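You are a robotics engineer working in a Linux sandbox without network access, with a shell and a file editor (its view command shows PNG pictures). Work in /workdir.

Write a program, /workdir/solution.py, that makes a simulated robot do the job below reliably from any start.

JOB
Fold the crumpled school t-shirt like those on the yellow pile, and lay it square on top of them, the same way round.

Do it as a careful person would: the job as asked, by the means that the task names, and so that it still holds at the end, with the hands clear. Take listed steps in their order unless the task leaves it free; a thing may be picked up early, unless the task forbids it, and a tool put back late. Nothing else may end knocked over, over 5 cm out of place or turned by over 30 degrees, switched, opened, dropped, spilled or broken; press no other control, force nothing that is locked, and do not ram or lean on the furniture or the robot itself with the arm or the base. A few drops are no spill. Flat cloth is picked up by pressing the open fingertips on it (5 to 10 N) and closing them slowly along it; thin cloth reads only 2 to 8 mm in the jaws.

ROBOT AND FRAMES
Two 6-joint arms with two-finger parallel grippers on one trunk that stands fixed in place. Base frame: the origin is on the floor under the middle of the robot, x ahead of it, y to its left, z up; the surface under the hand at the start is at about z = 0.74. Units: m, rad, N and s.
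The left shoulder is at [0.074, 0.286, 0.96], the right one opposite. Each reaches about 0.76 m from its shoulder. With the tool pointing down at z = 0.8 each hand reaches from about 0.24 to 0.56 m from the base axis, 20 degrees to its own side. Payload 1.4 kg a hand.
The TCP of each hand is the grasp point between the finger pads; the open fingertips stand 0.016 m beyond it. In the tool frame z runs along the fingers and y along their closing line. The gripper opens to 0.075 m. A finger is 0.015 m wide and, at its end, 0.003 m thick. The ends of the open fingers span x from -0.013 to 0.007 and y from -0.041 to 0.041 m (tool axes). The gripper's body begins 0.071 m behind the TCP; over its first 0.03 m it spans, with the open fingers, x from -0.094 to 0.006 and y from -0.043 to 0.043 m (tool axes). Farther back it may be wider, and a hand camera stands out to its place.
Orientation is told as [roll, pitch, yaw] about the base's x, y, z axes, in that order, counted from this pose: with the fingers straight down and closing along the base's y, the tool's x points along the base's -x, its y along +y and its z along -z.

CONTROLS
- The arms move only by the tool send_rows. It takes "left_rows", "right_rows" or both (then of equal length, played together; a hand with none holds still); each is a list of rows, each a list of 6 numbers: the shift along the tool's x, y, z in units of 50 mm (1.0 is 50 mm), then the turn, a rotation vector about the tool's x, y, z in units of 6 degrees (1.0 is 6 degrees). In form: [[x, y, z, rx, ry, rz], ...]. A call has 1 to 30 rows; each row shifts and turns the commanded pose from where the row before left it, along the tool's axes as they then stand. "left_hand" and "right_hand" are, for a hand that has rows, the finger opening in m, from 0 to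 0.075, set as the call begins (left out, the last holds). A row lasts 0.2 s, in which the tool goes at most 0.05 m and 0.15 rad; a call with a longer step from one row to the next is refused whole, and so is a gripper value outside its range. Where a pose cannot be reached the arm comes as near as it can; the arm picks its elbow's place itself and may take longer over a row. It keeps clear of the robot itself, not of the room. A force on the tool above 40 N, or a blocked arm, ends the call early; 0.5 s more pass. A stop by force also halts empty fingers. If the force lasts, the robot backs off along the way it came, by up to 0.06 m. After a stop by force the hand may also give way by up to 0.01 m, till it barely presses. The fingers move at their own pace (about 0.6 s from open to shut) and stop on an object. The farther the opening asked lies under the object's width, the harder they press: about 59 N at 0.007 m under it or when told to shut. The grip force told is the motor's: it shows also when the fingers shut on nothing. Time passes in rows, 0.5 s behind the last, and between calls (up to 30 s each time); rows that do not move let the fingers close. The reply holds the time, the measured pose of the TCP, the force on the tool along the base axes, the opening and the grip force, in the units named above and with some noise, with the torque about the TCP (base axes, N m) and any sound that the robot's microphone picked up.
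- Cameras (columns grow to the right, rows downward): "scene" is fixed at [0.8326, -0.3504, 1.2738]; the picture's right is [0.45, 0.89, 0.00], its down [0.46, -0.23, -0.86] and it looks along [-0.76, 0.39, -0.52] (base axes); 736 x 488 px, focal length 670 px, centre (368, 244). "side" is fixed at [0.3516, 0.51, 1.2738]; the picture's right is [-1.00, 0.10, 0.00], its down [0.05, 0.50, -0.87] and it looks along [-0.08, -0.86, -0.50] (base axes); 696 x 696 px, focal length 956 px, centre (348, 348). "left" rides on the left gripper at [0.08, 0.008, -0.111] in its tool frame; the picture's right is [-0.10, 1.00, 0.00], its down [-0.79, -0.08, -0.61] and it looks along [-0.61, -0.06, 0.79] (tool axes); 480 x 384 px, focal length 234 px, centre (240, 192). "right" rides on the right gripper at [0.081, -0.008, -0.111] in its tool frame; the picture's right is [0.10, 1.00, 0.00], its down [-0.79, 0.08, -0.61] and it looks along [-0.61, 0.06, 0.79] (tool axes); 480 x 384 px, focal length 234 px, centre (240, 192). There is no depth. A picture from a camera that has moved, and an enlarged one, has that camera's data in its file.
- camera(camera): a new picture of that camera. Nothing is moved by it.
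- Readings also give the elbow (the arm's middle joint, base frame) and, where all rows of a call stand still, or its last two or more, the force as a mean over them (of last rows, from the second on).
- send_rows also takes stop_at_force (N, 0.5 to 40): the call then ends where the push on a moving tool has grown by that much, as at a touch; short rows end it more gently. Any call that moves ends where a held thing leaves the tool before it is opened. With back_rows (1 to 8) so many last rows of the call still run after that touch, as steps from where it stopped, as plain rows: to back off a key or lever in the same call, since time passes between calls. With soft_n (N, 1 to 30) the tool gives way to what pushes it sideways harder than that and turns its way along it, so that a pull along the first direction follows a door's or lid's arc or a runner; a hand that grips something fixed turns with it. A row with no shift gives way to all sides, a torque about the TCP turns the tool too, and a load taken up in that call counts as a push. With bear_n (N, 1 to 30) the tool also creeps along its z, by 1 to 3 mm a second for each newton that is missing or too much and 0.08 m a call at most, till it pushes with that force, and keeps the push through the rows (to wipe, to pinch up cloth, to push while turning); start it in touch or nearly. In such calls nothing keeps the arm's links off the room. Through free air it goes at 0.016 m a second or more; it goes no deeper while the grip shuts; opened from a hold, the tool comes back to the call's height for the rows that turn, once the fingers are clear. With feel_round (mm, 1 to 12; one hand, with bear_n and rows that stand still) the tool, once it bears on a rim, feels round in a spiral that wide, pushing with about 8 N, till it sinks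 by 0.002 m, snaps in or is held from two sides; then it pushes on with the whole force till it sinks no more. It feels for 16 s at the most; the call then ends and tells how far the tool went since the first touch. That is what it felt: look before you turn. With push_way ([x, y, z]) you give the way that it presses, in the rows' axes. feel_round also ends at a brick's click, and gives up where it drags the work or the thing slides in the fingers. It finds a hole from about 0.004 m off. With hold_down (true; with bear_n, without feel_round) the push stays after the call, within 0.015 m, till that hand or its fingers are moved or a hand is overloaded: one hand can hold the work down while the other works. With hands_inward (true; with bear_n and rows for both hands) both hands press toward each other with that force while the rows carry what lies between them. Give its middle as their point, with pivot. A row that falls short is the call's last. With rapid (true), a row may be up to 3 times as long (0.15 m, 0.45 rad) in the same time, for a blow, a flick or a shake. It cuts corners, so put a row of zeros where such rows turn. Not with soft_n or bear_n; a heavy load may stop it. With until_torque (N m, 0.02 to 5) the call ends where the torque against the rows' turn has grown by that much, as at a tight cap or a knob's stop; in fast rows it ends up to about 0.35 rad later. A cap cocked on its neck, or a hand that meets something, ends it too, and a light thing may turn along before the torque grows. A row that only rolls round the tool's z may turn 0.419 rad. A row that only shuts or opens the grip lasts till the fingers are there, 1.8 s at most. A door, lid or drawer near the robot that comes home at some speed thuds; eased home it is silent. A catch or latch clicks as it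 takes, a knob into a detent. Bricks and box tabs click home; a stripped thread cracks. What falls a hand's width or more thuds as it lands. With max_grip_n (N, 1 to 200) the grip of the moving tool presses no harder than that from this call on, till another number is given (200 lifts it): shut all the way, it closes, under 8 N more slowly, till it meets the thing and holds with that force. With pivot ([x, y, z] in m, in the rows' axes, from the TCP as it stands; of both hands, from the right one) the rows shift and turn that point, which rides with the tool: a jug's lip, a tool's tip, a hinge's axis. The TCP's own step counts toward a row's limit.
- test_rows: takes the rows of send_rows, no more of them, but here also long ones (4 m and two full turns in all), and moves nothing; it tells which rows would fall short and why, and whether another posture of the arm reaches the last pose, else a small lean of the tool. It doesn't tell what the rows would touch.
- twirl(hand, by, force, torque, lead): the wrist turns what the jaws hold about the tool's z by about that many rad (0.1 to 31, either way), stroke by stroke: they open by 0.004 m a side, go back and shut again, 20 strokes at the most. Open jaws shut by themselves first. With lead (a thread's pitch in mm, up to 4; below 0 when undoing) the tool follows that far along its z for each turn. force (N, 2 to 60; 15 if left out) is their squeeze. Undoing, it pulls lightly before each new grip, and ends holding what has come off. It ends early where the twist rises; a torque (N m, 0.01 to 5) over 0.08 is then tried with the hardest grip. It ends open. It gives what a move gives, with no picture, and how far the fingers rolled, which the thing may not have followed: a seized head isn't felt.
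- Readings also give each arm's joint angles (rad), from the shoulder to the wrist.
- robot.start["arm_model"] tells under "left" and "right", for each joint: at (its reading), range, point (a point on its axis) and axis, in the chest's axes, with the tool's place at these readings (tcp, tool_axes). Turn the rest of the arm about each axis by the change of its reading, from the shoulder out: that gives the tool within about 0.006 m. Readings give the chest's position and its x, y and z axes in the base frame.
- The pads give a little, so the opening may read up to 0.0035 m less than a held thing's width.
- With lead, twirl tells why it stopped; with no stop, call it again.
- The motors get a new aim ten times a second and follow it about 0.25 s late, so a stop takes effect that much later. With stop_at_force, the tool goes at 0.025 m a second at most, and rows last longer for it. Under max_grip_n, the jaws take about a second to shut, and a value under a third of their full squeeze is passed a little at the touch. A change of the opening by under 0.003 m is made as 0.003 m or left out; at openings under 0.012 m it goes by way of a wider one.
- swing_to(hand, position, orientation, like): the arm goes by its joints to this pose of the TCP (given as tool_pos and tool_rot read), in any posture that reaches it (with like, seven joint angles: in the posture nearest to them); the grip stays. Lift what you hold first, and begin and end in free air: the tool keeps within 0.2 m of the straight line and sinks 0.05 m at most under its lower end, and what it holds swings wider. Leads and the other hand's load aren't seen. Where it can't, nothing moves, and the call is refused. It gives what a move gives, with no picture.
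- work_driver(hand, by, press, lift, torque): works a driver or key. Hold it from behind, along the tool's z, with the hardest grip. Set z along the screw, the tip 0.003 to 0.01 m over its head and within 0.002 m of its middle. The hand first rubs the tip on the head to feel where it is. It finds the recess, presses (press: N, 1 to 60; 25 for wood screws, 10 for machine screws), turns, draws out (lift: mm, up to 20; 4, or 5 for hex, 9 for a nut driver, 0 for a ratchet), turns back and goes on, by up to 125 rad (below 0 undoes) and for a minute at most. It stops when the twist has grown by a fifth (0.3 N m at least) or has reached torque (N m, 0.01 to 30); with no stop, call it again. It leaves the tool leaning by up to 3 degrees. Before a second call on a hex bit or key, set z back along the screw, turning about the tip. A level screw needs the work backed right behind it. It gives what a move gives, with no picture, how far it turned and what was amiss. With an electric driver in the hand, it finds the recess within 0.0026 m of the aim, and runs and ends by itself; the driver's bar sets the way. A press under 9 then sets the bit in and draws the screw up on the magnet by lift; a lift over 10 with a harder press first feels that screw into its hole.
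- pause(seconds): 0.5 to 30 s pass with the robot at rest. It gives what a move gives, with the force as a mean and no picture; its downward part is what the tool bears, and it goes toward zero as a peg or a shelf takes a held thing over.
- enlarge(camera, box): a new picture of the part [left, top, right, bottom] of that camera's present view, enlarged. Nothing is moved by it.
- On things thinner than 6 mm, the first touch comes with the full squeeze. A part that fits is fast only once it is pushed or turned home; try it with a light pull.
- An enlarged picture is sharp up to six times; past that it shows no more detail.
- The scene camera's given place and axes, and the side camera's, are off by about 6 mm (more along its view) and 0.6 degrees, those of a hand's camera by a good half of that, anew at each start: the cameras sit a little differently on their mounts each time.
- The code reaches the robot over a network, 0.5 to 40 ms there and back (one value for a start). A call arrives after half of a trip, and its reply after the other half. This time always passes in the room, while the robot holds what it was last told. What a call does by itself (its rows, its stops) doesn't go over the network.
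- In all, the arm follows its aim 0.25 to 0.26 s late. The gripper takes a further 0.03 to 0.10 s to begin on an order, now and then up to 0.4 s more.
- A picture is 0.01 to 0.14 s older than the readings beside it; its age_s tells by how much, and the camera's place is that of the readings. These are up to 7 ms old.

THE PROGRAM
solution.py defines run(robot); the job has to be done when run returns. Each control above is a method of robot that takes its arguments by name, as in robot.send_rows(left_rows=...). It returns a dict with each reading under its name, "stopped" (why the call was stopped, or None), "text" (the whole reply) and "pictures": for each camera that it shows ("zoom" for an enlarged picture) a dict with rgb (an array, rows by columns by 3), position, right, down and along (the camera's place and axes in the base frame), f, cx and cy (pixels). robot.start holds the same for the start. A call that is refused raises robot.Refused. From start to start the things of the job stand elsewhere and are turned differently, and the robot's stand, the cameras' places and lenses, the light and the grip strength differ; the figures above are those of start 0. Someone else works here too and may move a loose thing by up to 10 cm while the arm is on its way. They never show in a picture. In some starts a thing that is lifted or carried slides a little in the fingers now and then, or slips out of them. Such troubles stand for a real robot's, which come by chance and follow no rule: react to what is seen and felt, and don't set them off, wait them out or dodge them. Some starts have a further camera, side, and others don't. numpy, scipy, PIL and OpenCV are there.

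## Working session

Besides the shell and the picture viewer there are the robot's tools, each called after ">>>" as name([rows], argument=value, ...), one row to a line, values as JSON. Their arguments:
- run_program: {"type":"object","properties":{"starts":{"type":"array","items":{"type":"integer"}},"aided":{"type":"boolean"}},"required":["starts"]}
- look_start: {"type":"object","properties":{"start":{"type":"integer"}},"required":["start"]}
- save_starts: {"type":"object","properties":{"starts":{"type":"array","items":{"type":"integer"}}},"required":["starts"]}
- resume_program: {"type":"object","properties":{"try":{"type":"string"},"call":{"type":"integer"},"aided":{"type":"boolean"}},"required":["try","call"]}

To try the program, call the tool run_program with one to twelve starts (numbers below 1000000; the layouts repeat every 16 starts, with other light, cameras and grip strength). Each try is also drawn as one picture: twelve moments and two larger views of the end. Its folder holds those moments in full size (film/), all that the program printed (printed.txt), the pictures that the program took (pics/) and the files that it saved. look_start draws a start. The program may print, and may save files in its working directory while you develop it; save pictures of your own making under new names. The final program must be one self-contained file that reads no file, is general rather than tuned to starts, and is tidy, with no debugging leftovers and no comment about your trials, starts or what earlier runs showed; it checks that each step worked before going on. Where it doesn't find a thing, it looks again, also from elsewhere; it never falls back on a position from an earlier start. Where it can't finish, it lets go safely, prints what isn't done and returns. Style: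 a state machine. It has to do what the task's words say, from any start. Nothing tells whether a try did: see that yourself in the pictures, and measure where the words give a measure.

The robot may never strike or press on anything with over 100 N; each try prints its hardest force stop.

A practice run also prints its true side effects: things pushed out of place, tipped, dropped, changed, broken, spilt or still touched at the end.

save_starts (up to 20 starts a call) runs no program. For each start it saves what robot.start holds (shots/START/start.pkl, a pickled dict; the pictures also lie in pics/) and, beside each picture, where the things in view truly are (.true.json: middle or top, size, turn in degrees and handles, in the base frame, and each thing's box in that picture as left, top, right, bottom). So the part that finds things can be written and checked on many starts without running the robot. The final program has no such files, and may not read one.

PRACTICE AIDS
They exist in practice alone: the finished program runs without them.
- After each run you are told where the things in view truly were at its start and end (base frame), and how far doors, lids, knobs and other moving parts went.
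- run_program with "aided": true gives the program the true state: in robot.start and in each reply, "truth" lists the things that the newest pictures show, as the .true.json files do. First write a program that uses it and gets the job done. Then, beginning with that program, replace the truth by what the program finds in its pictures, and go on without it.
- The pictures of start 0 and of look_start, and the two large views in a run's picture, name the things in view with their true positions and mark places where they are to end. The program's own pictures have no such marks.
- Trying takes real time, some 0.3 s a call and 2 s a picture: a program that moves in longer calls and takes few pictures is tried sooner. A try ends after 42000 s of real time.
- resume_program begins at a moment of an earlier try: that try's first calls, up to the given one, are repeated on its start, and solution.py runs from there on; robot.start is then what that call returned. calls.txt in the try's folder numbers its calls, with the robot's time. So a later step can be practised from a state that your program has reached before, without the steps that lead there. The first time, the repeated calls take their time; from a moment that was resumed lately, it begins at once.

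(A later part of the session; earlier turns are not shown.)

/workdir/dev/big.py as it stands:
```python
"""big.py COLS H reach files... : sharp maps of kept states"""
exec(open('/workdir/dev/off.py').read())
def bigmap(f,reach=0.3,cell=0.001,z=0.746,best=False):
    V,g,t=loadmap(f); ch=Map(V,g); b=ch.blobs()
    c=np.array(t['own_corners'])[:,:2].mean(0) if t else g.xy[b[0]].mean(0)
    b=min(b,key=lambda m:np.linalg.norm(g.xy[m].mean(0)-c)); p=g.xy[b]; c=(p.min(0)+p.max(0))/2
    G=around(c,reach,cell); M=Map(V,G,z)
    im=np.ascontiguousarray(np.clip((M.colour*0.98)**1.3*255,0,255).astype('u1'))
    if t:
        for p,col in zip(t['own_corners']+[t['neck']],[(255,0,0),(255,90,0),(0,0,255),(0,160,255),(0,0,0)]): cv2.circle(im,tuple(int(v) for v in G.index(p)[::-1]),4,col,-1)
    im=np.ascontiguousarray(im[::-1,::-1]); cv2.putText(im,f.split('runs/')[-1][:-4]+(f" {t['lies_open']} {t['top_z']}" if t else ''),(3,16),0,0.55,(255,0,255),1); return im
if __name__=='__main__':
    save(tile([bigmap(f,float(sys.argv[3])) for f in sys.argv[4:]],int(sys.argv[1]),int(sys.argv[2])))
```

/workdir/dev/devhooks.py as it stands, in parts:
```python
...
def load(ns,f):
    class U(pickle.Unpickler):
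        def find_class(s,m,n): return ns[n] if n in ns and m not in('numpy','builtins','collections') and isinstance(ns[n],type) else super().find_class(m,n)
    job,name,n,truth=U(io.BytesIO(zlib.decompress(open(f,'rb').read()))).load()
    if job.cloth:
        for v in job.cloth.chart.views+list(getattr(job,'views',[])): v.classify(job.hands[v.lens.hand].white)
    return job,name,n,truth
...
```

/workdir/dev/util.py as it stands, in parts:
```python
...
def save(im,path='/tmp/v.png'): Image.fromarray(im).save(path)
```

```bash
cd /workdir; python - <<'E'
from PIL import Image, ImageDraw
import glob,pickle
fs=sorted(glob.glob('runs/030_*/s*_end_scene.jpg')+glob.glob('runs/029_*/s*_end_scene.jpg'))
print(fs)
W=Image.new('RGB',(4*480,360*((len(fs)+3)//4)))
for i,f in enumerate(fs):
    im=Image.open(f).resize((480,360)); ImageDraw.Draw(im).text((3,3),f[5:18],fill=(255,0,0)); W.paste(im,(480*(i%4),360*(i//4)))
W.save('/tmp/v.png')
d=pickle.load(open(sorted(glob.glob('runs/030_start54/m*_stacked.pkl'))[-1],'rb'))
print(d['truth'])
E
for d in runs/030_*; do echo $d $(grep PATH $d/log.txt); done; cat dev/seq.py
```

```text
['runs/029_start28/s0199_end_scene.jpg', 'runs/029_start32/s0194_end_scene.jpg', 'runs/029_start34/s0199_end_scene.jpg', 'runs/029_start35/s0316_end_scene.jpg', 'runs/029_start40/s0164_end_scene.jpg', 'runs/029_start42/s0246_end_scene.jpg', 'runs/029_start47/s0180_end_scene.jpg', 'runs/030_start51/s0206_end_scene.jpg', 'runs/030_start54/s0205_end_scene.jpg', 'runs/030_start56/s0163_end_scene.jpg', 'runs/030_start59/s0153_end_scene.jpg']
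{'name': 'yellow school t-shirt', 'centre': [0.404, -0.506, 0.795], 'corners': [[0.302, -0.428, 0.787], [0.31, -0.605, 0.793], [0.517, -0.588, 0.806], [0.503, -0.41, 0.796]], 'top_z': 0.821, 'own_corners': [[0.479, -0.438, 0.79], [0.495, -0.549, 0.788], [0.449, -0.464, 0.791], [0.445, -0.531, 0.791]], 'lies_open': 0.28, 'neck': [0.523, -0.499, 0.777]}
runs/030_start48 PATH survey take_tip start_afresh trail trail try_span lay_down take_corners spread lay_down take_hem lay_flat take_hem lay_flat take_hem lay_flat take_corners spread lay_down take_corners spread lay_flat
runs/030_start49 PATH survey take_tip start_afresh trail trail try_span lay_down take_hem lay_flat turn_over spread lay_down take_hem lay_flat first_side second_side roll stage stage stage stack square_up
runs/030_start50 PATH survey take_tip start_afresh trail trail try_span trail try_span lay_down take_hem lay_flat take_corners spread lay_down take_hem lay_flat turn_over spread lay_down take_hem lay_flat first_side second_side roll stage stage stack !
runs/030_start51 PATH survey take_tip start_afresh trail trail try_span lay_down take_corners spread lay_down take_hem lay_flat turn_over spread lay_down take_hem lay_flat first_side second_side roll stage stage stack square_up square_up
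runs/030_start53 PATH survey ! recover survey take_tip start_afresh trail trail try_span trail try_span lay_down take_corners spread lay_down take_corners trail try_span trail try_span lay_down take_corners spread
runs/030_start54 PATH survey take_tip start_afresh trail trail try_span lay_down take_hem lay_flat turn_over spread lay_down take_hem lay_flat first_side second_side roll stage stage stage stack square_up square_up
runs/030_start55 PATH survey take_tip start_afresh trail trail try_span lay_down take_hem lay_flat first_side second_side roll stage stage stack square_up square_up
runs/030_start56 PATH survey take_tip start_afresh trail trail try_span lay_down take_hem lay_flat first_side second_side roll stage stage stage stack square_up square_up
runs/030_start57 PATH survey take_tip start_afresh trail trail try_span lay_down take_corners spread lay_down take_hem lay_flat first_side second_side roll stage stage stage stack square_up square_up square_up square_up square_up
runs/030_start58 PATH survey take_tip start_afresh trail trail try_span lay_down take_corners spread lay_down take_corners spread lay_down take_corners spread lay_down take_corners spread lay_down take_tip start_afresh trail
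runs/030_start59 PATH survey take_tip start_afresh trail trail try_span lay_down take_hem lay_flat first_side second_side roll stage stage stack square_up square_up
runs/030_start60 PATH survey take_tip start_afresh trail trail try_span lay_down take_hem lay_flat first_side second_side roll stage stage stage ! recover stage ! recover stage ! recover stage ! recover stage ! recover stage take_tip start_afresh trail trail try_span
"""seq.py RUN COLS H reach start:regex ... : sharp maps"""
import sys; A=sys.argv[1:]; __name__='x'
exec(open('/workdir/dev/big.py').read())
import re,os
ims=[]
for a in A[4:]:
    ss,pat=a.split(':')
    for s in ss.split(','):
        fs=[f for f in sorted(glob.glob(f'/workdir/runs/{A[0]}_start{s}/m*.pkl')) if re.search(pat.rstrip('$^'),os.path.basename(f))]
        if pat.endswith('$'): fs=fs[-1:]
        if pat.endswith('^'): fs=fs[:1]
        for f in fs: ims.append(bigmap(f,float(A[3]),z=0.79 if 'stacked' in f else 0.752 if 'packet' in f else 0.746))
save(tile(ims,int(A[1]),int(A[2])))
```

View /tmp/v.png

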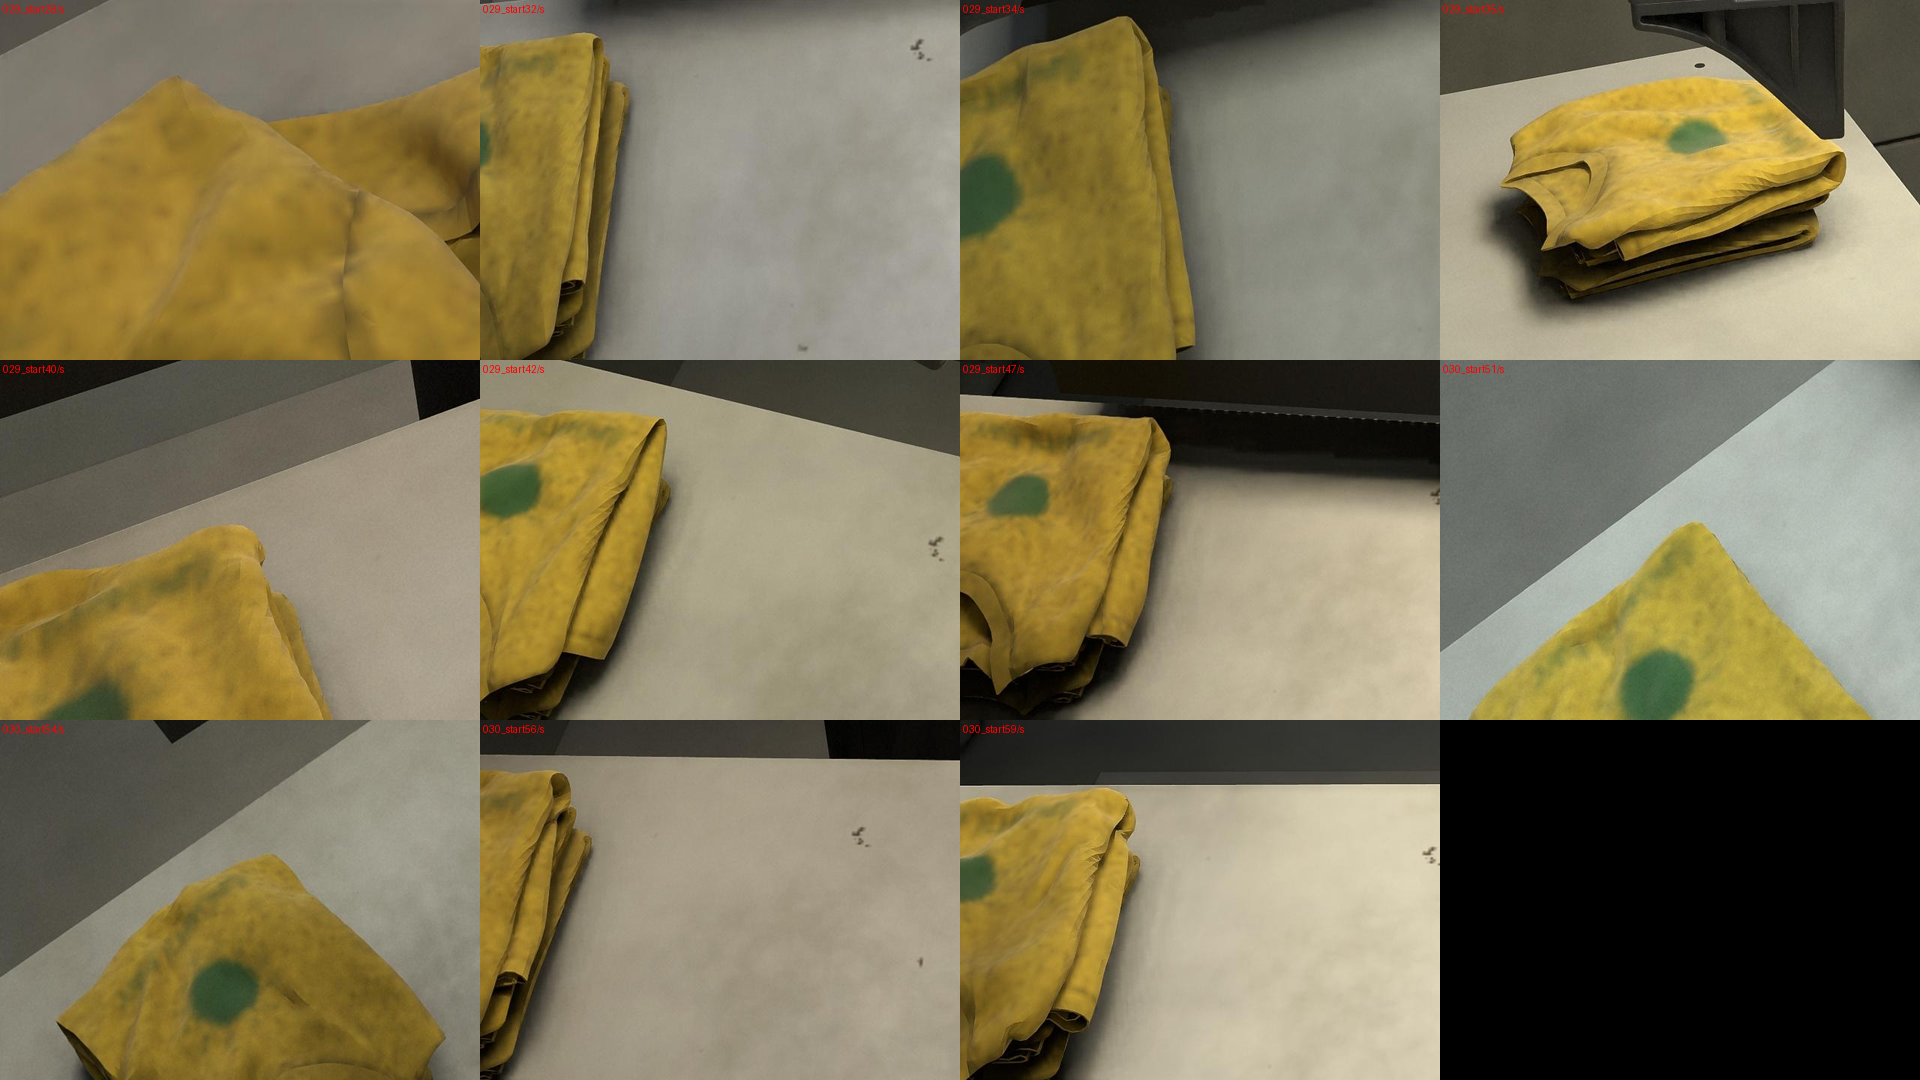

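```bash
cd /workdir; cat dev/big.py | head -60; python - <<'E'
import glob,pickle,numpy as np,os
np.set_printoptions(precision=3,suppress=True,linewidth=200)
for d in sorted(glob.glob('runs/029_*')+glob.glob('runs/030_*')+glob.glob('runs/028_*')):
    fs=sorted(glob.glob(d+'/m*_packet.pkl')+glob.glob(d+'/m*_stacked.pkl'))
    if not fs: continue
    print(d)
    for f in fs:
        t=pickle.load(open(f,'rb'))['truth']
        c=np.array(t['corners'])[:,:2]; mid=c.mean(0); e=[c[1]-c[0],c[2]-c[1]]; L=[np.linalg.norm(x) for x in e]
        n=np.array(t['neck'][:2])-mid
        k=int(np.argmax([abs(n@x)/l for x,l in zip(e,L)])); w=e[k]/L[k]*np.sign(n@e[k]); A=np.array([w,[-w[1],w[0]]])
        oc=(np.array(t['own_corners'])[:,:2]-mid)@A.T
        print('  ',os.path.basename(f)[1:-4].ljust(13),'L %.3f W %.3f'%(L[k],L[1-k]),'top',t['top_z'],'open',t['lies_open'],'neck',(A@n*1000).round().astype(int),'own',(oc*1000).round().astype(int).tolist())
E
```

```text
"""big.py COLS H reach files... : sharp maps of kept states"""
exec(open('/workdir/dev/off.py').read())
def bigmap(f,reach=0.3,cell=0.001,z=0.746,best=False):
    V,g,t=loadmap(f); ch=Map(V,g); b=ch.blobs()
    c=np.array(t['own_corners'])[:,:2].mean(0) if t else g.xy[b[0]].mean(0)
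    b=min(b,key=lambda m:np.linalg.norm(g.xy[m].mean(0)-c)); p=g.xy[b]; c=(p.min(0)+p.max(0))/2
    G=around(c,reach,cell); M=Map(V,G,z)
    im=np.ascontiguousarray(np.clip((M.colour*0.98)**1.3*255,0,255).astype('u1'))
    if t:
        for p,col in zip(t['own_corners']+[t['neck']],[(255,0,0),(255,90,0),(0,0,255),(0,160,255),(0,0,0)]): cv2.circle(im,tuple(int(v) for v in G.index(p)[::-1]),4,col,-1)
    im=np.ascontiguousarray(im[::-1,::-1]); cv2.putText(im,f.split('runs/')[-1][:-4]+(f" {t['lies_open']} {t['top_z']}" if t else ''),(3,16),0,0.55,(255,0,255),1); return im
if __name__=='__main__':
    save(tile([bigmap(f,float(sys.argv[3])) for f in sys.argv[4:]],int(sys.argv[1]),int(sys.argv[2])))
runs/028_start16
   0148_packet   L 0.423 W 0.165 top 0.776 open 0.51 neck [212   3] own [[-207, 15], [-209, -35], [136, 36], [126, -15]]
   0172_packet   L 0.413 W 0.174 top 0.769 open 0.5 neck [205  -1] own [[-199, 24], [-196, -32], [136, 46], [121, -2]]
   0189_packet   L 0.210 W 0.177 top 0.779 open 0.29 neck [108   1] own [[-39, 8], [-12, -56], [35, 41], [28, -4]]
   0198_packet   L 0.201 W 0.174 top 0.778 open 0.29 neck [108   1] own [[-42, 16], [-10, -52], [40, 44], [26, -1]]
   0212_stacked  L 0.201 W 0.170 top 0.818 open 0.28 neck [110  -2] own [[81, 38], [79, -48], [49, 45], [42, 1]]
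   0223_stacked  L 0.207 W 0.165 top 0.817 open 0.29 neck [109  -2] own [[83, 30], [73, -61], [47, 45], [38, -3]]
runs/028_start17
   0142_packet   L 0.413 W 0.163 top 0.775 open 0.48 neck [212   8] own [[-210, 29], [-185, 5], [142, 38], [108, -38]]
   0159_packet   L 0.169 W 0.167 top 0.8 open 0.26 neck [103   6] own [[-47, -10], [-27, -38], [35, 40], [25, -56]]
   0168_packet   L 0.214 W 0.169 top 0.792 open 0.27 neck [108  11] own [[-46, -14], [-24, -40], [35, 42], [31, -58]]
   0182_stacked  L 0.213 W 0.157 top 0.826 open 0.27 neck [114  16] own [[113, 12], [73, -37], [41, 47], [40, -53]]
   0193_stacked  L 0.218 W 0.161 top 0.824 open 0.28 neck [112  13] own [[108, 13], [67, -36], [41, 47], [37, -54]]
   0204_stacked  L 0.214 W 0.174 top 0.824 open 0.28 neck [110  14] own [[110, 20], [69, -29], [41, 49], [39, -51]]
runs/028_start19
   0151_packet   L 0.432 W 0.142 top 0.772 open 0.44 neck [210  18] own [[-213, 0], [-196, 11], [128, 7], [123, -29]]
   0178_packet   L 0.435 W 0.145 top 0.77 open 0.44 neck [206  17] own [[-211, 2], [-195, 13], [124, 12], [115, -26]]
   0201_packet   L 0.199 W 0.150 top 0.787 open 0.21 neck [88 24] own [[-34, 3], [-18, 16], [23, 25], [10, -34]]
   0212_packet   L 0.205 W 0.151 top 0.787 open 0.21 neck [96 21] own [[-29, 5], [-12, 16], [29, 26], [14, -35]]
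   0221_packet   L 0.176 W 0.123 top 0.788 open 0.2 neck [ 81 -12] own [[-27, 2], [-10, 10], [31, 13], [5, -45]]
   0244_packet   L 0.183 W 0.105 top 0.786 open 0.2 neck [77 -9] own [[-29, 8], [-11, 15], [27, 17], [1, -43]]
runs/028_start21
   0177_packet   L 0.364 W 0.137 top 0.786 open 0.52 neck [190  23] own [[-209, 44], [-194, -29], [87, 23], [-35, 153]]
runs/028_start22
   0129_packet   L 0.409 W 0.172 top 0.771 open 0.49 neck [209 -10] own [[-209, 14], [-212, -47], [125, 45], [128, -19]]
   0146_packet   L 0.199 W 0.160 top 0.781 open 0.27 neck [105 -15] own [[-9, 8], [-26, -37], [31, 48], [30, -14]]
   0155_packet   L 0.212 W 0.172 top 0.781 open 0.27 neck [109 -10] own [[-12, 13], [-26, -37], [32, 49], [34, -10]]
   0169_stacked  L 0.203 W 0.162 top 0.813 open 0.27 neck [108  -6] own [[84, 42], [94, -28], [29, 54], [41, -3]]
runs/028_start23
   0100_packet   L 0.411 W 0.174 top 0.769 open 0.49 neck [212  17] own [[-209, 8], [-198, -14], [138, 23], [103, -28]]
   0120_packet   L 0.217 W 0.177 top 0.778 open 0.28 neck [113  11] own [[-28, 26], [-25, -18], [40, 31], [25, -36]]
   0131_packet   L 0.218 W 0.170 top 0.776 open 0.29 neck [113  10] own [[-29, 25], [-26, -19], [42, 30], [23, -36]]
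   0140_packet   L 0.211 W 0.172 top 0.775 open 0.29 neck [115  10] own [[-36, 32], [-31, -13], [47, 34], [15, -30]]
   0154_stacked  L 0.215 W 0.166 top 0.822 open 0.28 neck [113   3] own [[82, 35], [66, -33], [54, 33], [26, -33]]
runs/028_start24
   0097_packet   L 0.424 W 0.164 top 0.776 open 0.48 neck [206  22] own [[-211, 34], [-199, -38], [132, 44], [131, -7]]
   0114_packet   L 0.229 W 0.170 top 0.783 open 0.29 neck [108  26] own [[-16, 65], [-4, -42], [37, 36], [38, -11]]
   0123_packet   L 0.212 W 0.172 top 0.778 open 0.29 neck [111  21] own [[-11, 69], [-4, -40], [40, 35], [38, -14]]
   0137_stacked  L 0.206 W 0.170 top 0.818 open 0.3 neck [116  21] own [[77, 77], [77, -35], [49, 37], [51, -12]]
   0148_stacked  L 0.207 W 0.165 top 0.816 open 0.3 neck [114  23] own [[79, 77], [80, -37], [51, 37], [53, -12]]
runs/028_start25
   0097_packet   L 0.388 W 0.151 top 0.771 open 0.48 neck [208 -27] own [[-196, 17], [-212, -26], [111, 50], [144, 17]]
   0114_packet   L 0.202 W 0.168 top 0.781 open 0.29 neck [116 -20] own [[26, 24], [3, -17], [36, 61], [52, 23]]
   0124_packet   L 0.215 W 0.166 top 0.78 open 0.28 neck [115 -19] own [[55, 30], [22, -12], [37, 65], [54, 27]]
   0132_packet   L 0.220 W 0.171 top 0.777 open 0.28 neck [117 -19] own [[57, 29], [19, -13], [36, 62], [55, 26]]
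   0146_stacked  L 0.212 W 0.178 top 0.819 open 0.28 neck [114 -18] own [[62, 32], [76, -21], [35, 67], [55, 27]]
   0157_stacked  L 0.218 W 0.166 top 0.818 open 0.27 neck [108 -26] own [[61, 28], [73, -22], [34, 63], [53, 24]]
   0168_stacked  L 0.222 W 0.163 top 0.818 open 0.28 neck [107 -27] own [[61, 27], [74, -21], [34, 62], [53, 22]]
runs/029_start28
   0103_packet   L 0.407 W 0.165 top 0.768 open 0.53 neck [214   5] own [[-206, 31], [-203, -42], [135, 45], [135, -37]]
   0121_packet   L 0.197 W 0.182 top 0.779 open 0.3 neck [108   0] own [[-10, 35], [-22, -39], [37, 36], [38, -34]]
   0130_packet   L 0.196 W 0.180 top 0.779 open 0.29 neck [108  -2] own [[-13, 37], [-32, -40], [33, 34], [37, -33]]
   0138_packet   L 0.197 W 0.182 top 0.774 open 0.29 neck [110   3] own [[-5, 37], [-26, -40], [35, 35], [41, -33]]
   0152_stacked  L 0.136 W 0.197 top 0.826 open 0.31 neck [100 -68] own [[51, 130], [42, 95], [53, -24], [68, 48]]
   0163_stacked  L 0.137 W 0.187 top 0.828 open 0.3 neck [107 -60] own [[36, 115], [31, 77], [60, -13], [69, 42]]
   0174_stacked  L 0.137 W 0.200 top 0.823 open 0.31 neck [ 99 -67] own [[47, 122], [39, 85], [43, -23], [68, 43]]
   0185_stacked  L 0.111 W 0.202 top 0.83 open 0.28 neck [ 77 -47] own [[7, 129], [6, 92], [28, -1], [46, 63]]
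   0196_stacked  L 0.129 W 0.208 top 0.825 open 0.3 neck [ 95 -68] own [[42, 121], [38, 83], [40, -31], [70, 45]]
runs/029_start32
   0139_packet   L 0.414 W 0.161 top 0.772 open 0.5 neck [212  -2] own [[-206, 36], [-214, -23], [106, 22], [120, -1]]
   0156_packet   L 0.208 W 0.172 top 0.781 open 0.28 neck [107   0] own [[-43, 28], [-23, -42], [14, 37], [26, -12]]
   0166_packet   L 0.207 W 0.177 top 0.78 open 0.27 neck [110  -4] own [[-42, 27], [-35, -42], [16, 28], [25, -17]]
   0180_stacked  L 0.212 W 0.172 top 0.814 open 0.28 neck [111   0] own [[76, 59], [86, -26], [26, 36], [32, -14]]
   0191_stacked  L 0.214 W 0.170 top 0.813 open 0.28 neck [110  -1] own [[76, 56], [85, -30], [25, 32], [33, -18]]
runs/029_start34
   0136_packet   L 0.405 W 0.179 top 0.767 open 0.53 neck [213  -1] own [[-208, 41], [-200, -39], [126, 52], [131, -6]]
   0153_packet   L 0.203 W 0.198 top 0.779 open 0.3 neck [110   3] own [[-4, 61], [-5, -22], [42, 37], [37, -8]]
   0162_packet   L 0.195 W 0.185 top 0.779 open 0.29 neck [111   8] own [[-15, 59], [3, -23], [39, 41], [41, -3]]
   0171_packet   L 0.195 W 0.196 top 0.779 open 0.29 neck [112  10] own [[-14, 58], [7, -23], [39, 42], [42, -2]]
   0185_stacked  L 0.205 W 0.167 top 0.812 open 0.29 neck [118  13] own [[81, 65], [87, -21], [47, 40], [46, -4]]
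   0196_stacked  L 0.206 W 0.175 top 0.81 open 0.3 neck [116   9] own [[80, 60], [82, -20], [44, 39], [43, -7]]
runs/029_start35
   0220_packet   L 0.419 W 0.162 top 0.769 open 0.5 neck [206  14] own [[-217, 45], [-198, -34], [131, 32], [90, -36]]
   0237_packet   L 0.209 W 0.177 top 0.778 open 0.3 neck [110  10] own [[-26, 43], [-26, -24], [36, 41], [18, -40]]
   0246_packet   L 0.215 W 0.177 top 0.779 open 0.29 neck [112   9] own [[-26, 42], [-26, -25], [37, 41], [18, -43]]
   0255_packet   L 0.214 W 0.179 top 0.78 open 0.3 neck [113   9] own [[-28, 45], [-26, -25], [39, 42], [17, -41]]
   0269_stacked  L 0.210 W 0.170 top 0.814 open 0.29 neck [112  15] own [[80, 55], [75, -42], [47, 47], [33, -38]]
   0280_stacked  L 0.210 W 0.171 top 0.814 open 0.29 neck [110  15] own [[79, 58], [75, -40], [45, 47], [34, -35]]
   0291_stacked  L 0.209 W 0.171 top 0.814 open 0.29 neck [110  13] own [[79, 58], [75, -39], [46, 48], [34, -34]]
   0302_stacked  L 0.214 W 0.171 top 0.814 open 0.29 neck [110   9] own [[78, 56], [73, -41], [46, 45], [32, -35]]
   0313_stacked  L 0.214 W 0.171 top 0.814 open 0.29 neck [110  10] own [[78, 56], [73, -41], [45, 45], [32, -35]]
runs/029_start37
   0151_packet   L 0.418 W 0.164 top 0.774 open 0.47 neck [212   6] own [[-212, 15], [-194, -47], [137, 33], [133, -8]]
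   0257_packet   L 0.406 W 0.165 top 0.774 open 0.47 neck [210   4] own [[-219, 27], [-193, -68], [132, 44], [102, -40]]
   0275_packet   L 0.184 W 0.158 top 0.784 open 0.27 neck [106 -13] own [[-6, 27], [-4, -81], [60, 43], [28, -29]]
   0284_packet   L 0.218 W 0.156 top 0.786 open 0.28 neck [112   2] own [[-10, 34], [17, -71], [58, 53], [34, -18]]
   0295_packet   L 0.218 W 0.155 top 0.787 open 0.28 neck [113   1] own [[-12, 36], [18, -71], [59, 53], [34, -18]]
   0324_packet   L 0.218 W 0.155 top 0.787 open 0.28 neck [113   1] own [[-12, 36], [18, -71], [59, 53], [34, -18]]
runs/029_start39
   0102_packet   L 0.409 W 0.172 top 0.773 open 0.47 neck [188  -8] own [[-208, 37], [-202, -35], [114, 9], [125, -21]]
   0119_packet   L 0.206 W 0.173 top 0.78 open 0.27 neck [104  -9] own [[-3, 54], [2, -36], [30, 11], [47, -24]]
   0128_packet   L 0.198 W 0.177 top 0.777 open 0.27 neck [107 -12] own [[-4, 60], [4, -34], [31, 12], [52, -22]]
   0142_stacked  L 0.213 W 0.167 top 0.816 open 0.28 neck [107 -10] own [[85, 59], [81, -39], [31, 12], [60, -21]]
   0153_stacked  L 0.210 W 0.174 top 0.816 open 0.27 neck [104 -16] own [[84, 50], [75, -42], [28, 9], [54, -25]]
runs/029_start40
   0107_packet   L 0.402 W 0.176 top 0.775 open 0.49 neck [206  -3] own [[-205, 28], [-202, -44], [137, 18], [120, -22]]
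   0127_packet   L 0.192 W 0.177 top 0.777 open 0.29 neck [111  -8] own [[11, 16], [-7, -54], [48, -3], [41, -36]]
   0136_packet   L 0.210 W 0.176 top 0.778 open 0.29 neck [113  -7] own [[12, 22], [-1, -50], [54, 1], [48, -30]]
   0150_stacked  L 0.214 W 0.197 top 0.816 open 0.29 neck [118  -7] own [[86, 32], [77, -47], [60, 3], [58, -27]]
   0161_stacked  L 0.218 W 0.176 top 0.816 open 0.3 neck [116  -7] own [[85, 25], [72, -57], [59, -2], [58, -32]]
runs/029_start42
   0150_packet   L 0.412 W 0.184 top 0.771 open 0.5 neck [209   8] own [[-211, 12], [-213, -65], [124, 19], [117, -39]]
   0167_packet   L 0.201 W 0.181 top 0.78 open 0.28 neck [105   3] own [[12, 26], [-18, -45], [33, 20], [29, -41]]
   0176_packet   L 0.194 W 0.178 top 0.778 open 0.27 neck [104  -3] own [[17, 29], [-11, -43], [37, 21], [30, -39]]
   0185_packet   L 0.195 W 0.176 top 0.778 open 0.27 neck [106  -2] own [[19, 28], [-11, -42], [38, 20], [31, -40]]
   0199_stacked  L 0.189 W 0.170 top 0.814 open 0.27 neck [109  21] own [[90, 48], [111, -59], [35, 32], [44, -31]]
   0210_stacked  L 0.192 W 0.172 top 0.818 open 0.27 neck [108   9] own [[85, 54], [108, -57], [35, 27], [40, -35]]
   0221_stacked  L 0.192 W 0.172 top 0.82 open 0.28 neck [108   6] own [[84, 55], [107, -57], [34, 24], [39, -38]]
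   0232_stacked  L 0.192 W 0.172 top 0.822 open 0.28 neck [107   2] own [[83, 56], [106, -56], [34, 24], [38, -37]]
   0243_stacked  L 0.192 W 0.174 top 0.821 open 0.28 neck [107  -3] own [[84, 52], [106, -58], [36, 22], [37, -39]]
runs/029_start47
   0115_packet   L 0.406 W 0.165 top 0.772 open 0.53 neck [208  24] own [[-216, 71], [-178, -52], [115, 2], [106, -13]]
   0132_packet   L 0.204 W 0.184 top 0.779 open 0.3 neck [110   5] own [[-18, 89], [-21, -35], [30, -2], [18, -19]]
   0141_packet   L 0.196 W 0.185 top 0.779 open 0.31 neck [110   4] own [[-20, 93], [-23, -37], [27, -3], [17, -21]]
   0155_stacked  L 0.199 W 0.172 top 0.817 open 0.3 neck [112   8] own [[87, 93], [82, -47], [34, 1], [25, -18]]
   0166_stacked  L 0.205 W 0.175 top 0.815 open 0.3 neck [109  -2] own [[82, 100], [78, -48], [29, -2], [21, -22]]
   0177_stacked  L 0.205 W 0.189 top 0.815 open 0.31 neck [103   0] own [[79, 99], [73, -50], [27, -4], [17, -25]]
runs/030_start49
   0133_packet   L 0.436 W 0.180 top 0.766 open 0.52 neck [206  28] own [[-222, 27], [-206, -29], [129, 21], [117, -51]]
   0150_packet   L 0.192 W 0.177 top 0.779 open 0.29 neck [105   5] own [[-24, 45], [-28, -13], [44, 10], [32, -45]]
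   0160_packet   L 0.203 W 0.177 top 0.781 open 0.28 neck [107   7] own [[-25, 46], [-24, -14], [46, 12], [39, -43]]
   0170_packet   L 0.203 W 0.175 top 0.782 open 0.29 neck [106  10] own [[-27, 48], [-26, -14], [44, 13], [36, -40]]
   0184_stacked  L 0.204 W 0.167 top 0.818 open 0.29 neck [112  11] own [[96, 58], [98, -18], [49, 17], [54, -37]]
runs/030_start50
   0161_packet   L 0.407 W 0.170 top 0.77 open 0.52 neck [216  -4] own [[-212, 43], [-207, -37], [110, 46], [135, -35]]
   0181_packet   L 0.201 W 0.184 top 0.78 open 0.28 neck [111  -6] own [[-30, 47], [-20, -26], [28, 41], [41, -37]]
   0191_packet   L 0.212 W 0.175 top 0.78 open 0.29 neck [113  -2] own [[-34, 47], [-24, -29], [26, 37], [43, -36]]
runs/030_start51
   0151_packet   L 0.415 W 0.171 top 0.769 open 0.5 neck [213   8] own [[-211, 18], [-189, -73], [141, 7], [118, -43]]
   0168_packet   L 0.200 W 0.183 top 0.781 open 0.29 neck [107   8] own [[-34, 26], [-15, -67], [35, 22], [21, -47]]
   0178_packet   L 0.200 W 0.182 top 0.78 open 0.28 neck [108   3] own [[-31, 30], [-15, -63], [39, 21], [20, -44]]
   0191_stacked  L 0.204 W 0.172 top 0.816 open 0.28 neck [108   7] own [[92, 20], [68, -68], [39, 22], [32, -46]]
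   0203_stacked  L 0.205 W 0.171 top 0.816 open 0.28 neck [110   7] own [[92, 25], [72, -70], [39, 23], [35, -50]]
runs/030_start54
   0138_packet   L 0.406 W 0.165 top 0.772 open 0.51 neck [212   0] own [[-205, 54], [-211, -31], [116, 41], [119, -9]]
   0156_packet   L 0.200 W 0.172 top 0.786 open 0.29 neck [109  -1] own [[-37, 50], [-34, -46], [32, 34], [26, -25]]
   0167_packet   L 0.218 W 0.181 top 0.782 open 0.29 neck [114  -7] own [[-34, 49], [-45, -46], [33, 26], [26, -31]]
   0177_packet   L 0.218 W 0.182 top 0.782 open 0.29 neck [113  -6] own [[-37, 52], [-46, -48], [34, 26], [25, -31]]
   0190_stacked  L 0.210 W 0.176 top 0.821 open 0.28 neck [116   3] own [[77, 58], [81, -53], [45, 36], [35, -25]]
   0202_stacked  L 0.208 W 0.177 top 0.821 open 0.28 neck [115  -1] own [[76, 64], [83, -48], [44, 40], [35, -26]]
runs/030_start55
   0101_packet   L 0.408 W 0.181 top 0.769 open 0.54 neck [211  -6] own [[-202, 23], [-210, -50], [131, 31], [135, -32]]
   0118_packet   L 0.193 W 0.195 top 0.776 open 0.3 neck [106  -4] own [[9, 35], [-36, -27], [33, 22], [34, -37]]
   0128_packet   L 0.206 W 0.195 top 0.775 open 0.29 neck [105 -17] own [[13, 38], [-39, -23], [36, 18], [31, -39]]
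   0141_stacked  L 0.191 W 0.192 top 0.813 open 0.3 neck [112   3] own [[79, 61], [98, -29], [38, 32], [46, -24]]
   0153_stacked  L 0.195 W 0.189 top 0.814 open 0.3 neck [112   1] own [[77, 56], [93, -34], [38, 29], [42, -28]]
runs/030_start56
   0097_packet   L 0.411 W 0.160 top 0.767 open 0.48 neck [203   8] own [[-207, 34], [-206, -20], [122, 63], [131, -35]]
   0114_packet   L 0.209 W 0.170 top 0.78 open 0.28 neck [109   5] own [[-16, 48], [-16, -18], [30, 55], [31, -42]]
   0125_packet   L 0.215 W 0.164 top 0.783 open 0.28 neck [112   6] own [[-18, 56], [-18, -8], [29, 62], [35, -34]]
   0135_packet   L 0.216 W 0.169 top 0.783 open 0.28 neck [113   5] own [[-17, 57], [-16, -7], [30, 62], [35, -36]]
   0148_stacked  L 0.204 W 0.170 top 0.82 open 0.28 neck [113   1] own [[65, 72], [84, -13], [44, 64], [43, -34]]
   0160_stacked  L 0.212 W 0.174 top 0.819 open 0.28 neck [112   6] own [[65, 65], [83, -21], [46, 57], [44, -41]]
runs/030_start57
   0121_packet   L 0.411 W 0.150 top 0.779 open 0.49 neck [203 -11] own [[-204, 39], [-205, -24], [94, -12], [133, -49]]
   0139_packet   L 0.204 W 0.175 top 0.78 open 0.29 neck [111  -2] own [[-44, 30], [-14, -47], [20, -2], [39, -52]]
   0149_packet   L 0.220 W 0.170 top 0.779 open 0.28 neck [112  -5] own [[-36, 31], [-11, -48], [23, 1], [40, -53]]
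   0158_packet   L 0.221 W 0.174 top 0.776 open 0.28 neck [111  -7] own [[-31, 33], [-11, -49], [24, 0], [42, -55]]
   0171_stacked  L 0.211 W 0.157 top 0.82 open 0.27 neck [112   2] own [[93, 47], [67, -49], [45, 12], [53, -47]]
   0183_stacked  L 0.179 W 0.162 top 0.818 open 0.28 neck [117  42] own [[90, 74], [89, -43], [49, 25], [75, -26]]
   0195_stacked  L 0.220 W 0.166 top 0.819 open 0.28 neck [115   6] own [[92, 42], [66, -63], [40, 11], [56, -46]]
   0207_stacked  L 0.220 W 0.171 top 0.82 open 0.28 neck [113   3] own [[91, 39], [64, -69], [38, 7], [55, -50]]
   0219_stacked  L 0.215 W 0.165 top 0.819 open 0.28 neck [112   1] own [[88, 40], [60, -69], [36, 15], [52, -49]]
runs/030_start59
   0098_packet   L 0.405 W 0.177 top 0.775 open 0.51 neck [211  -3] own [[-203, 27], [-206, -59], [127, -1], [145, -6]]
   0115_packet   L 0.208 W 0.171 top 0.78 open 0.3 neck [114   8] own [[4, 63], [-27, -34], [30, -1], [49, -14]]
   0125_packet   L 0.197 W 0.182 top 0.777 open 0.3 neck [114   8] own [[3, 65], [-26, -38], [31, -3], [48, -17]]
   0138_stacked  L 0.193 W 0.185 top 0.815 open 0.3 neck [122  -1] own [[86, 65], [107, -53], [36, -7], [57, -23]]
   0150_stacked  L 0.196 W 0.184 top 0.813 open 0.3 neck [120   4] own [[81, 67], [107, -52], [37, -6], [56, -22]]
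runs/030_start60
   0098_packet   L 0.433 W 0.141 top 0.773 open 0.53 neck [204  31] own [[-224, 53], [-192, -78], [111, 74], [122, 4]]
   0115_packet   L 0.201 W 0.187 top 0.783 open 0.29 neck [110  -1] own [[-32, 77], [-25, -43], [33, 44], [37, -8]]
   0124_packet   L 0.190 W 0.179 top 0.782 open 0.29 neck [108   5] own [[-32, 74], [-19, -47], [32, 46], [39, -5]]
   0133_packet   L 0.195 W 0.173 top 0.782 open 0.29 neck [110   7] own [[-33, 72], [-16, -47], [33, 45], [41, -7]]
   0149_packet   L 0.195 W 0.173 top 0.782 open 0.29 neck [110   7] own [[-33, 72], [-16, -47], [33, 45], [41, -7]]
   0165_packet   L 0.195 W 0.173 top 0.782 open 0.29 neck [110   7] own [[-33, 72], [-16, -47], [33, 45], [41, -7]]
   0181_packet   L 0.195 W 0.173 top 0.782 open 0.29 neck [110   7] own [[-33, 72], [-16, -47], [33, 45], [41, -7]]
   0197_packet   L 0.195 W 0.173 top 0.782 open 0.29 neck [110   7] own [[-33, 72], [-16, -47], [33, 45], [41, -7]]
   0213_packet   L 0.195 W 0.173 top 0.782 open 0.29 neck [110   7] own [[-33, 72], [-16, -47], [33, 45], [41, -7]]
```

>>> look_start(start=4)

```text
time: 0.0
left_tool_pos: [0.2864, 0.4138, 1.0273]
left_tool_rot: [0.0, 0.0, 0.003]
left_force: [-0.3, -0.4, -0.6]
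left_torque: [0.01, -0.01, 0.01]
left_width: 0.0751
left_finger_force: 0.0
left_joint angles: [-0.4, 0.096, 0.0, 1.536, 1.51, 1.571, -0.396]
left_elbow: [0.102, 0.317, 1.223]
right_tool_pos: [0.2724, 0.0176, 0.9801]
right_tool_rot: [0.007, 0.002, 0.002]
right_force: [-0.7, -0.6, 0.0]
right_torque: [-0.01, -0.03, 0.01]
right_width: 0.0751
right_finger_force: 0.1
right_joint angles: [0.89, 0.548, 0.0, 1.124, 1.466, 1.566, 0.887]
right_elbow: [0.159, -0.1779, 1.1851]
chest position: [0.0001, -0.0, 0.9599]
chest axes: [[1.0, -0.0004, 0.0], [0.0004, 1.0, 0.0], [0.0, 0.0, 1.0]]
pictures: runs/034_start4/pics/000_scene.png, runs/034_start4/pics/000_right.png, runs/034_start4/pics/000_left.png, runs/034_start4/pics/000_side.png
```

>>> look_start(start=13)

```text
time: 0.0
left_tool_pos: [0.2856, 0.3108, 1.0272]
left_tool_rot: [-0.005, 0.0, -0.005]
left_force: [-0.3, 0.5, 0.0]
left_torque: [0.03, -0.01, -0.01]
left_width: 0.0752
left_finger_force: 0.0
left_joint angles: [-0.044, 0.003, 0.0, 1.634, 1.504, 1.566, -0.047]
left_elbow: [0.081, 0.301, 1.2242]
right_tool_pos: [0.2737, 0.0159, 0.9799]
right_tool_rot: [0.0, -0.003, 0.0]
right_force: [-0.2, -0.5, 0.0]
right_torque: [-0.01, 0.03, -0.02]
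right_width: 0.0752
right_finger_force: 0.1
right_joint angles: [0.888, 0.546, 0.0, 1.126, 1.466, 1.574, 0.887]
right_elbow: [0.1591, -0.1781, 1.1849]
chest position: [-0.0001, -0.0, 0.9601]
chest axes: [[1.0, -0.0004, 0.0], [0.0004, 1.0, 0.0], [0.0, 0.0, 1.0]]
pictures: runs/035_start13/pics/000_scene.png, runs/035_start13/pics/000_right.png, runs/035_start13/pics/000_left.png, runs/035_start13/pics/000_side.png
```

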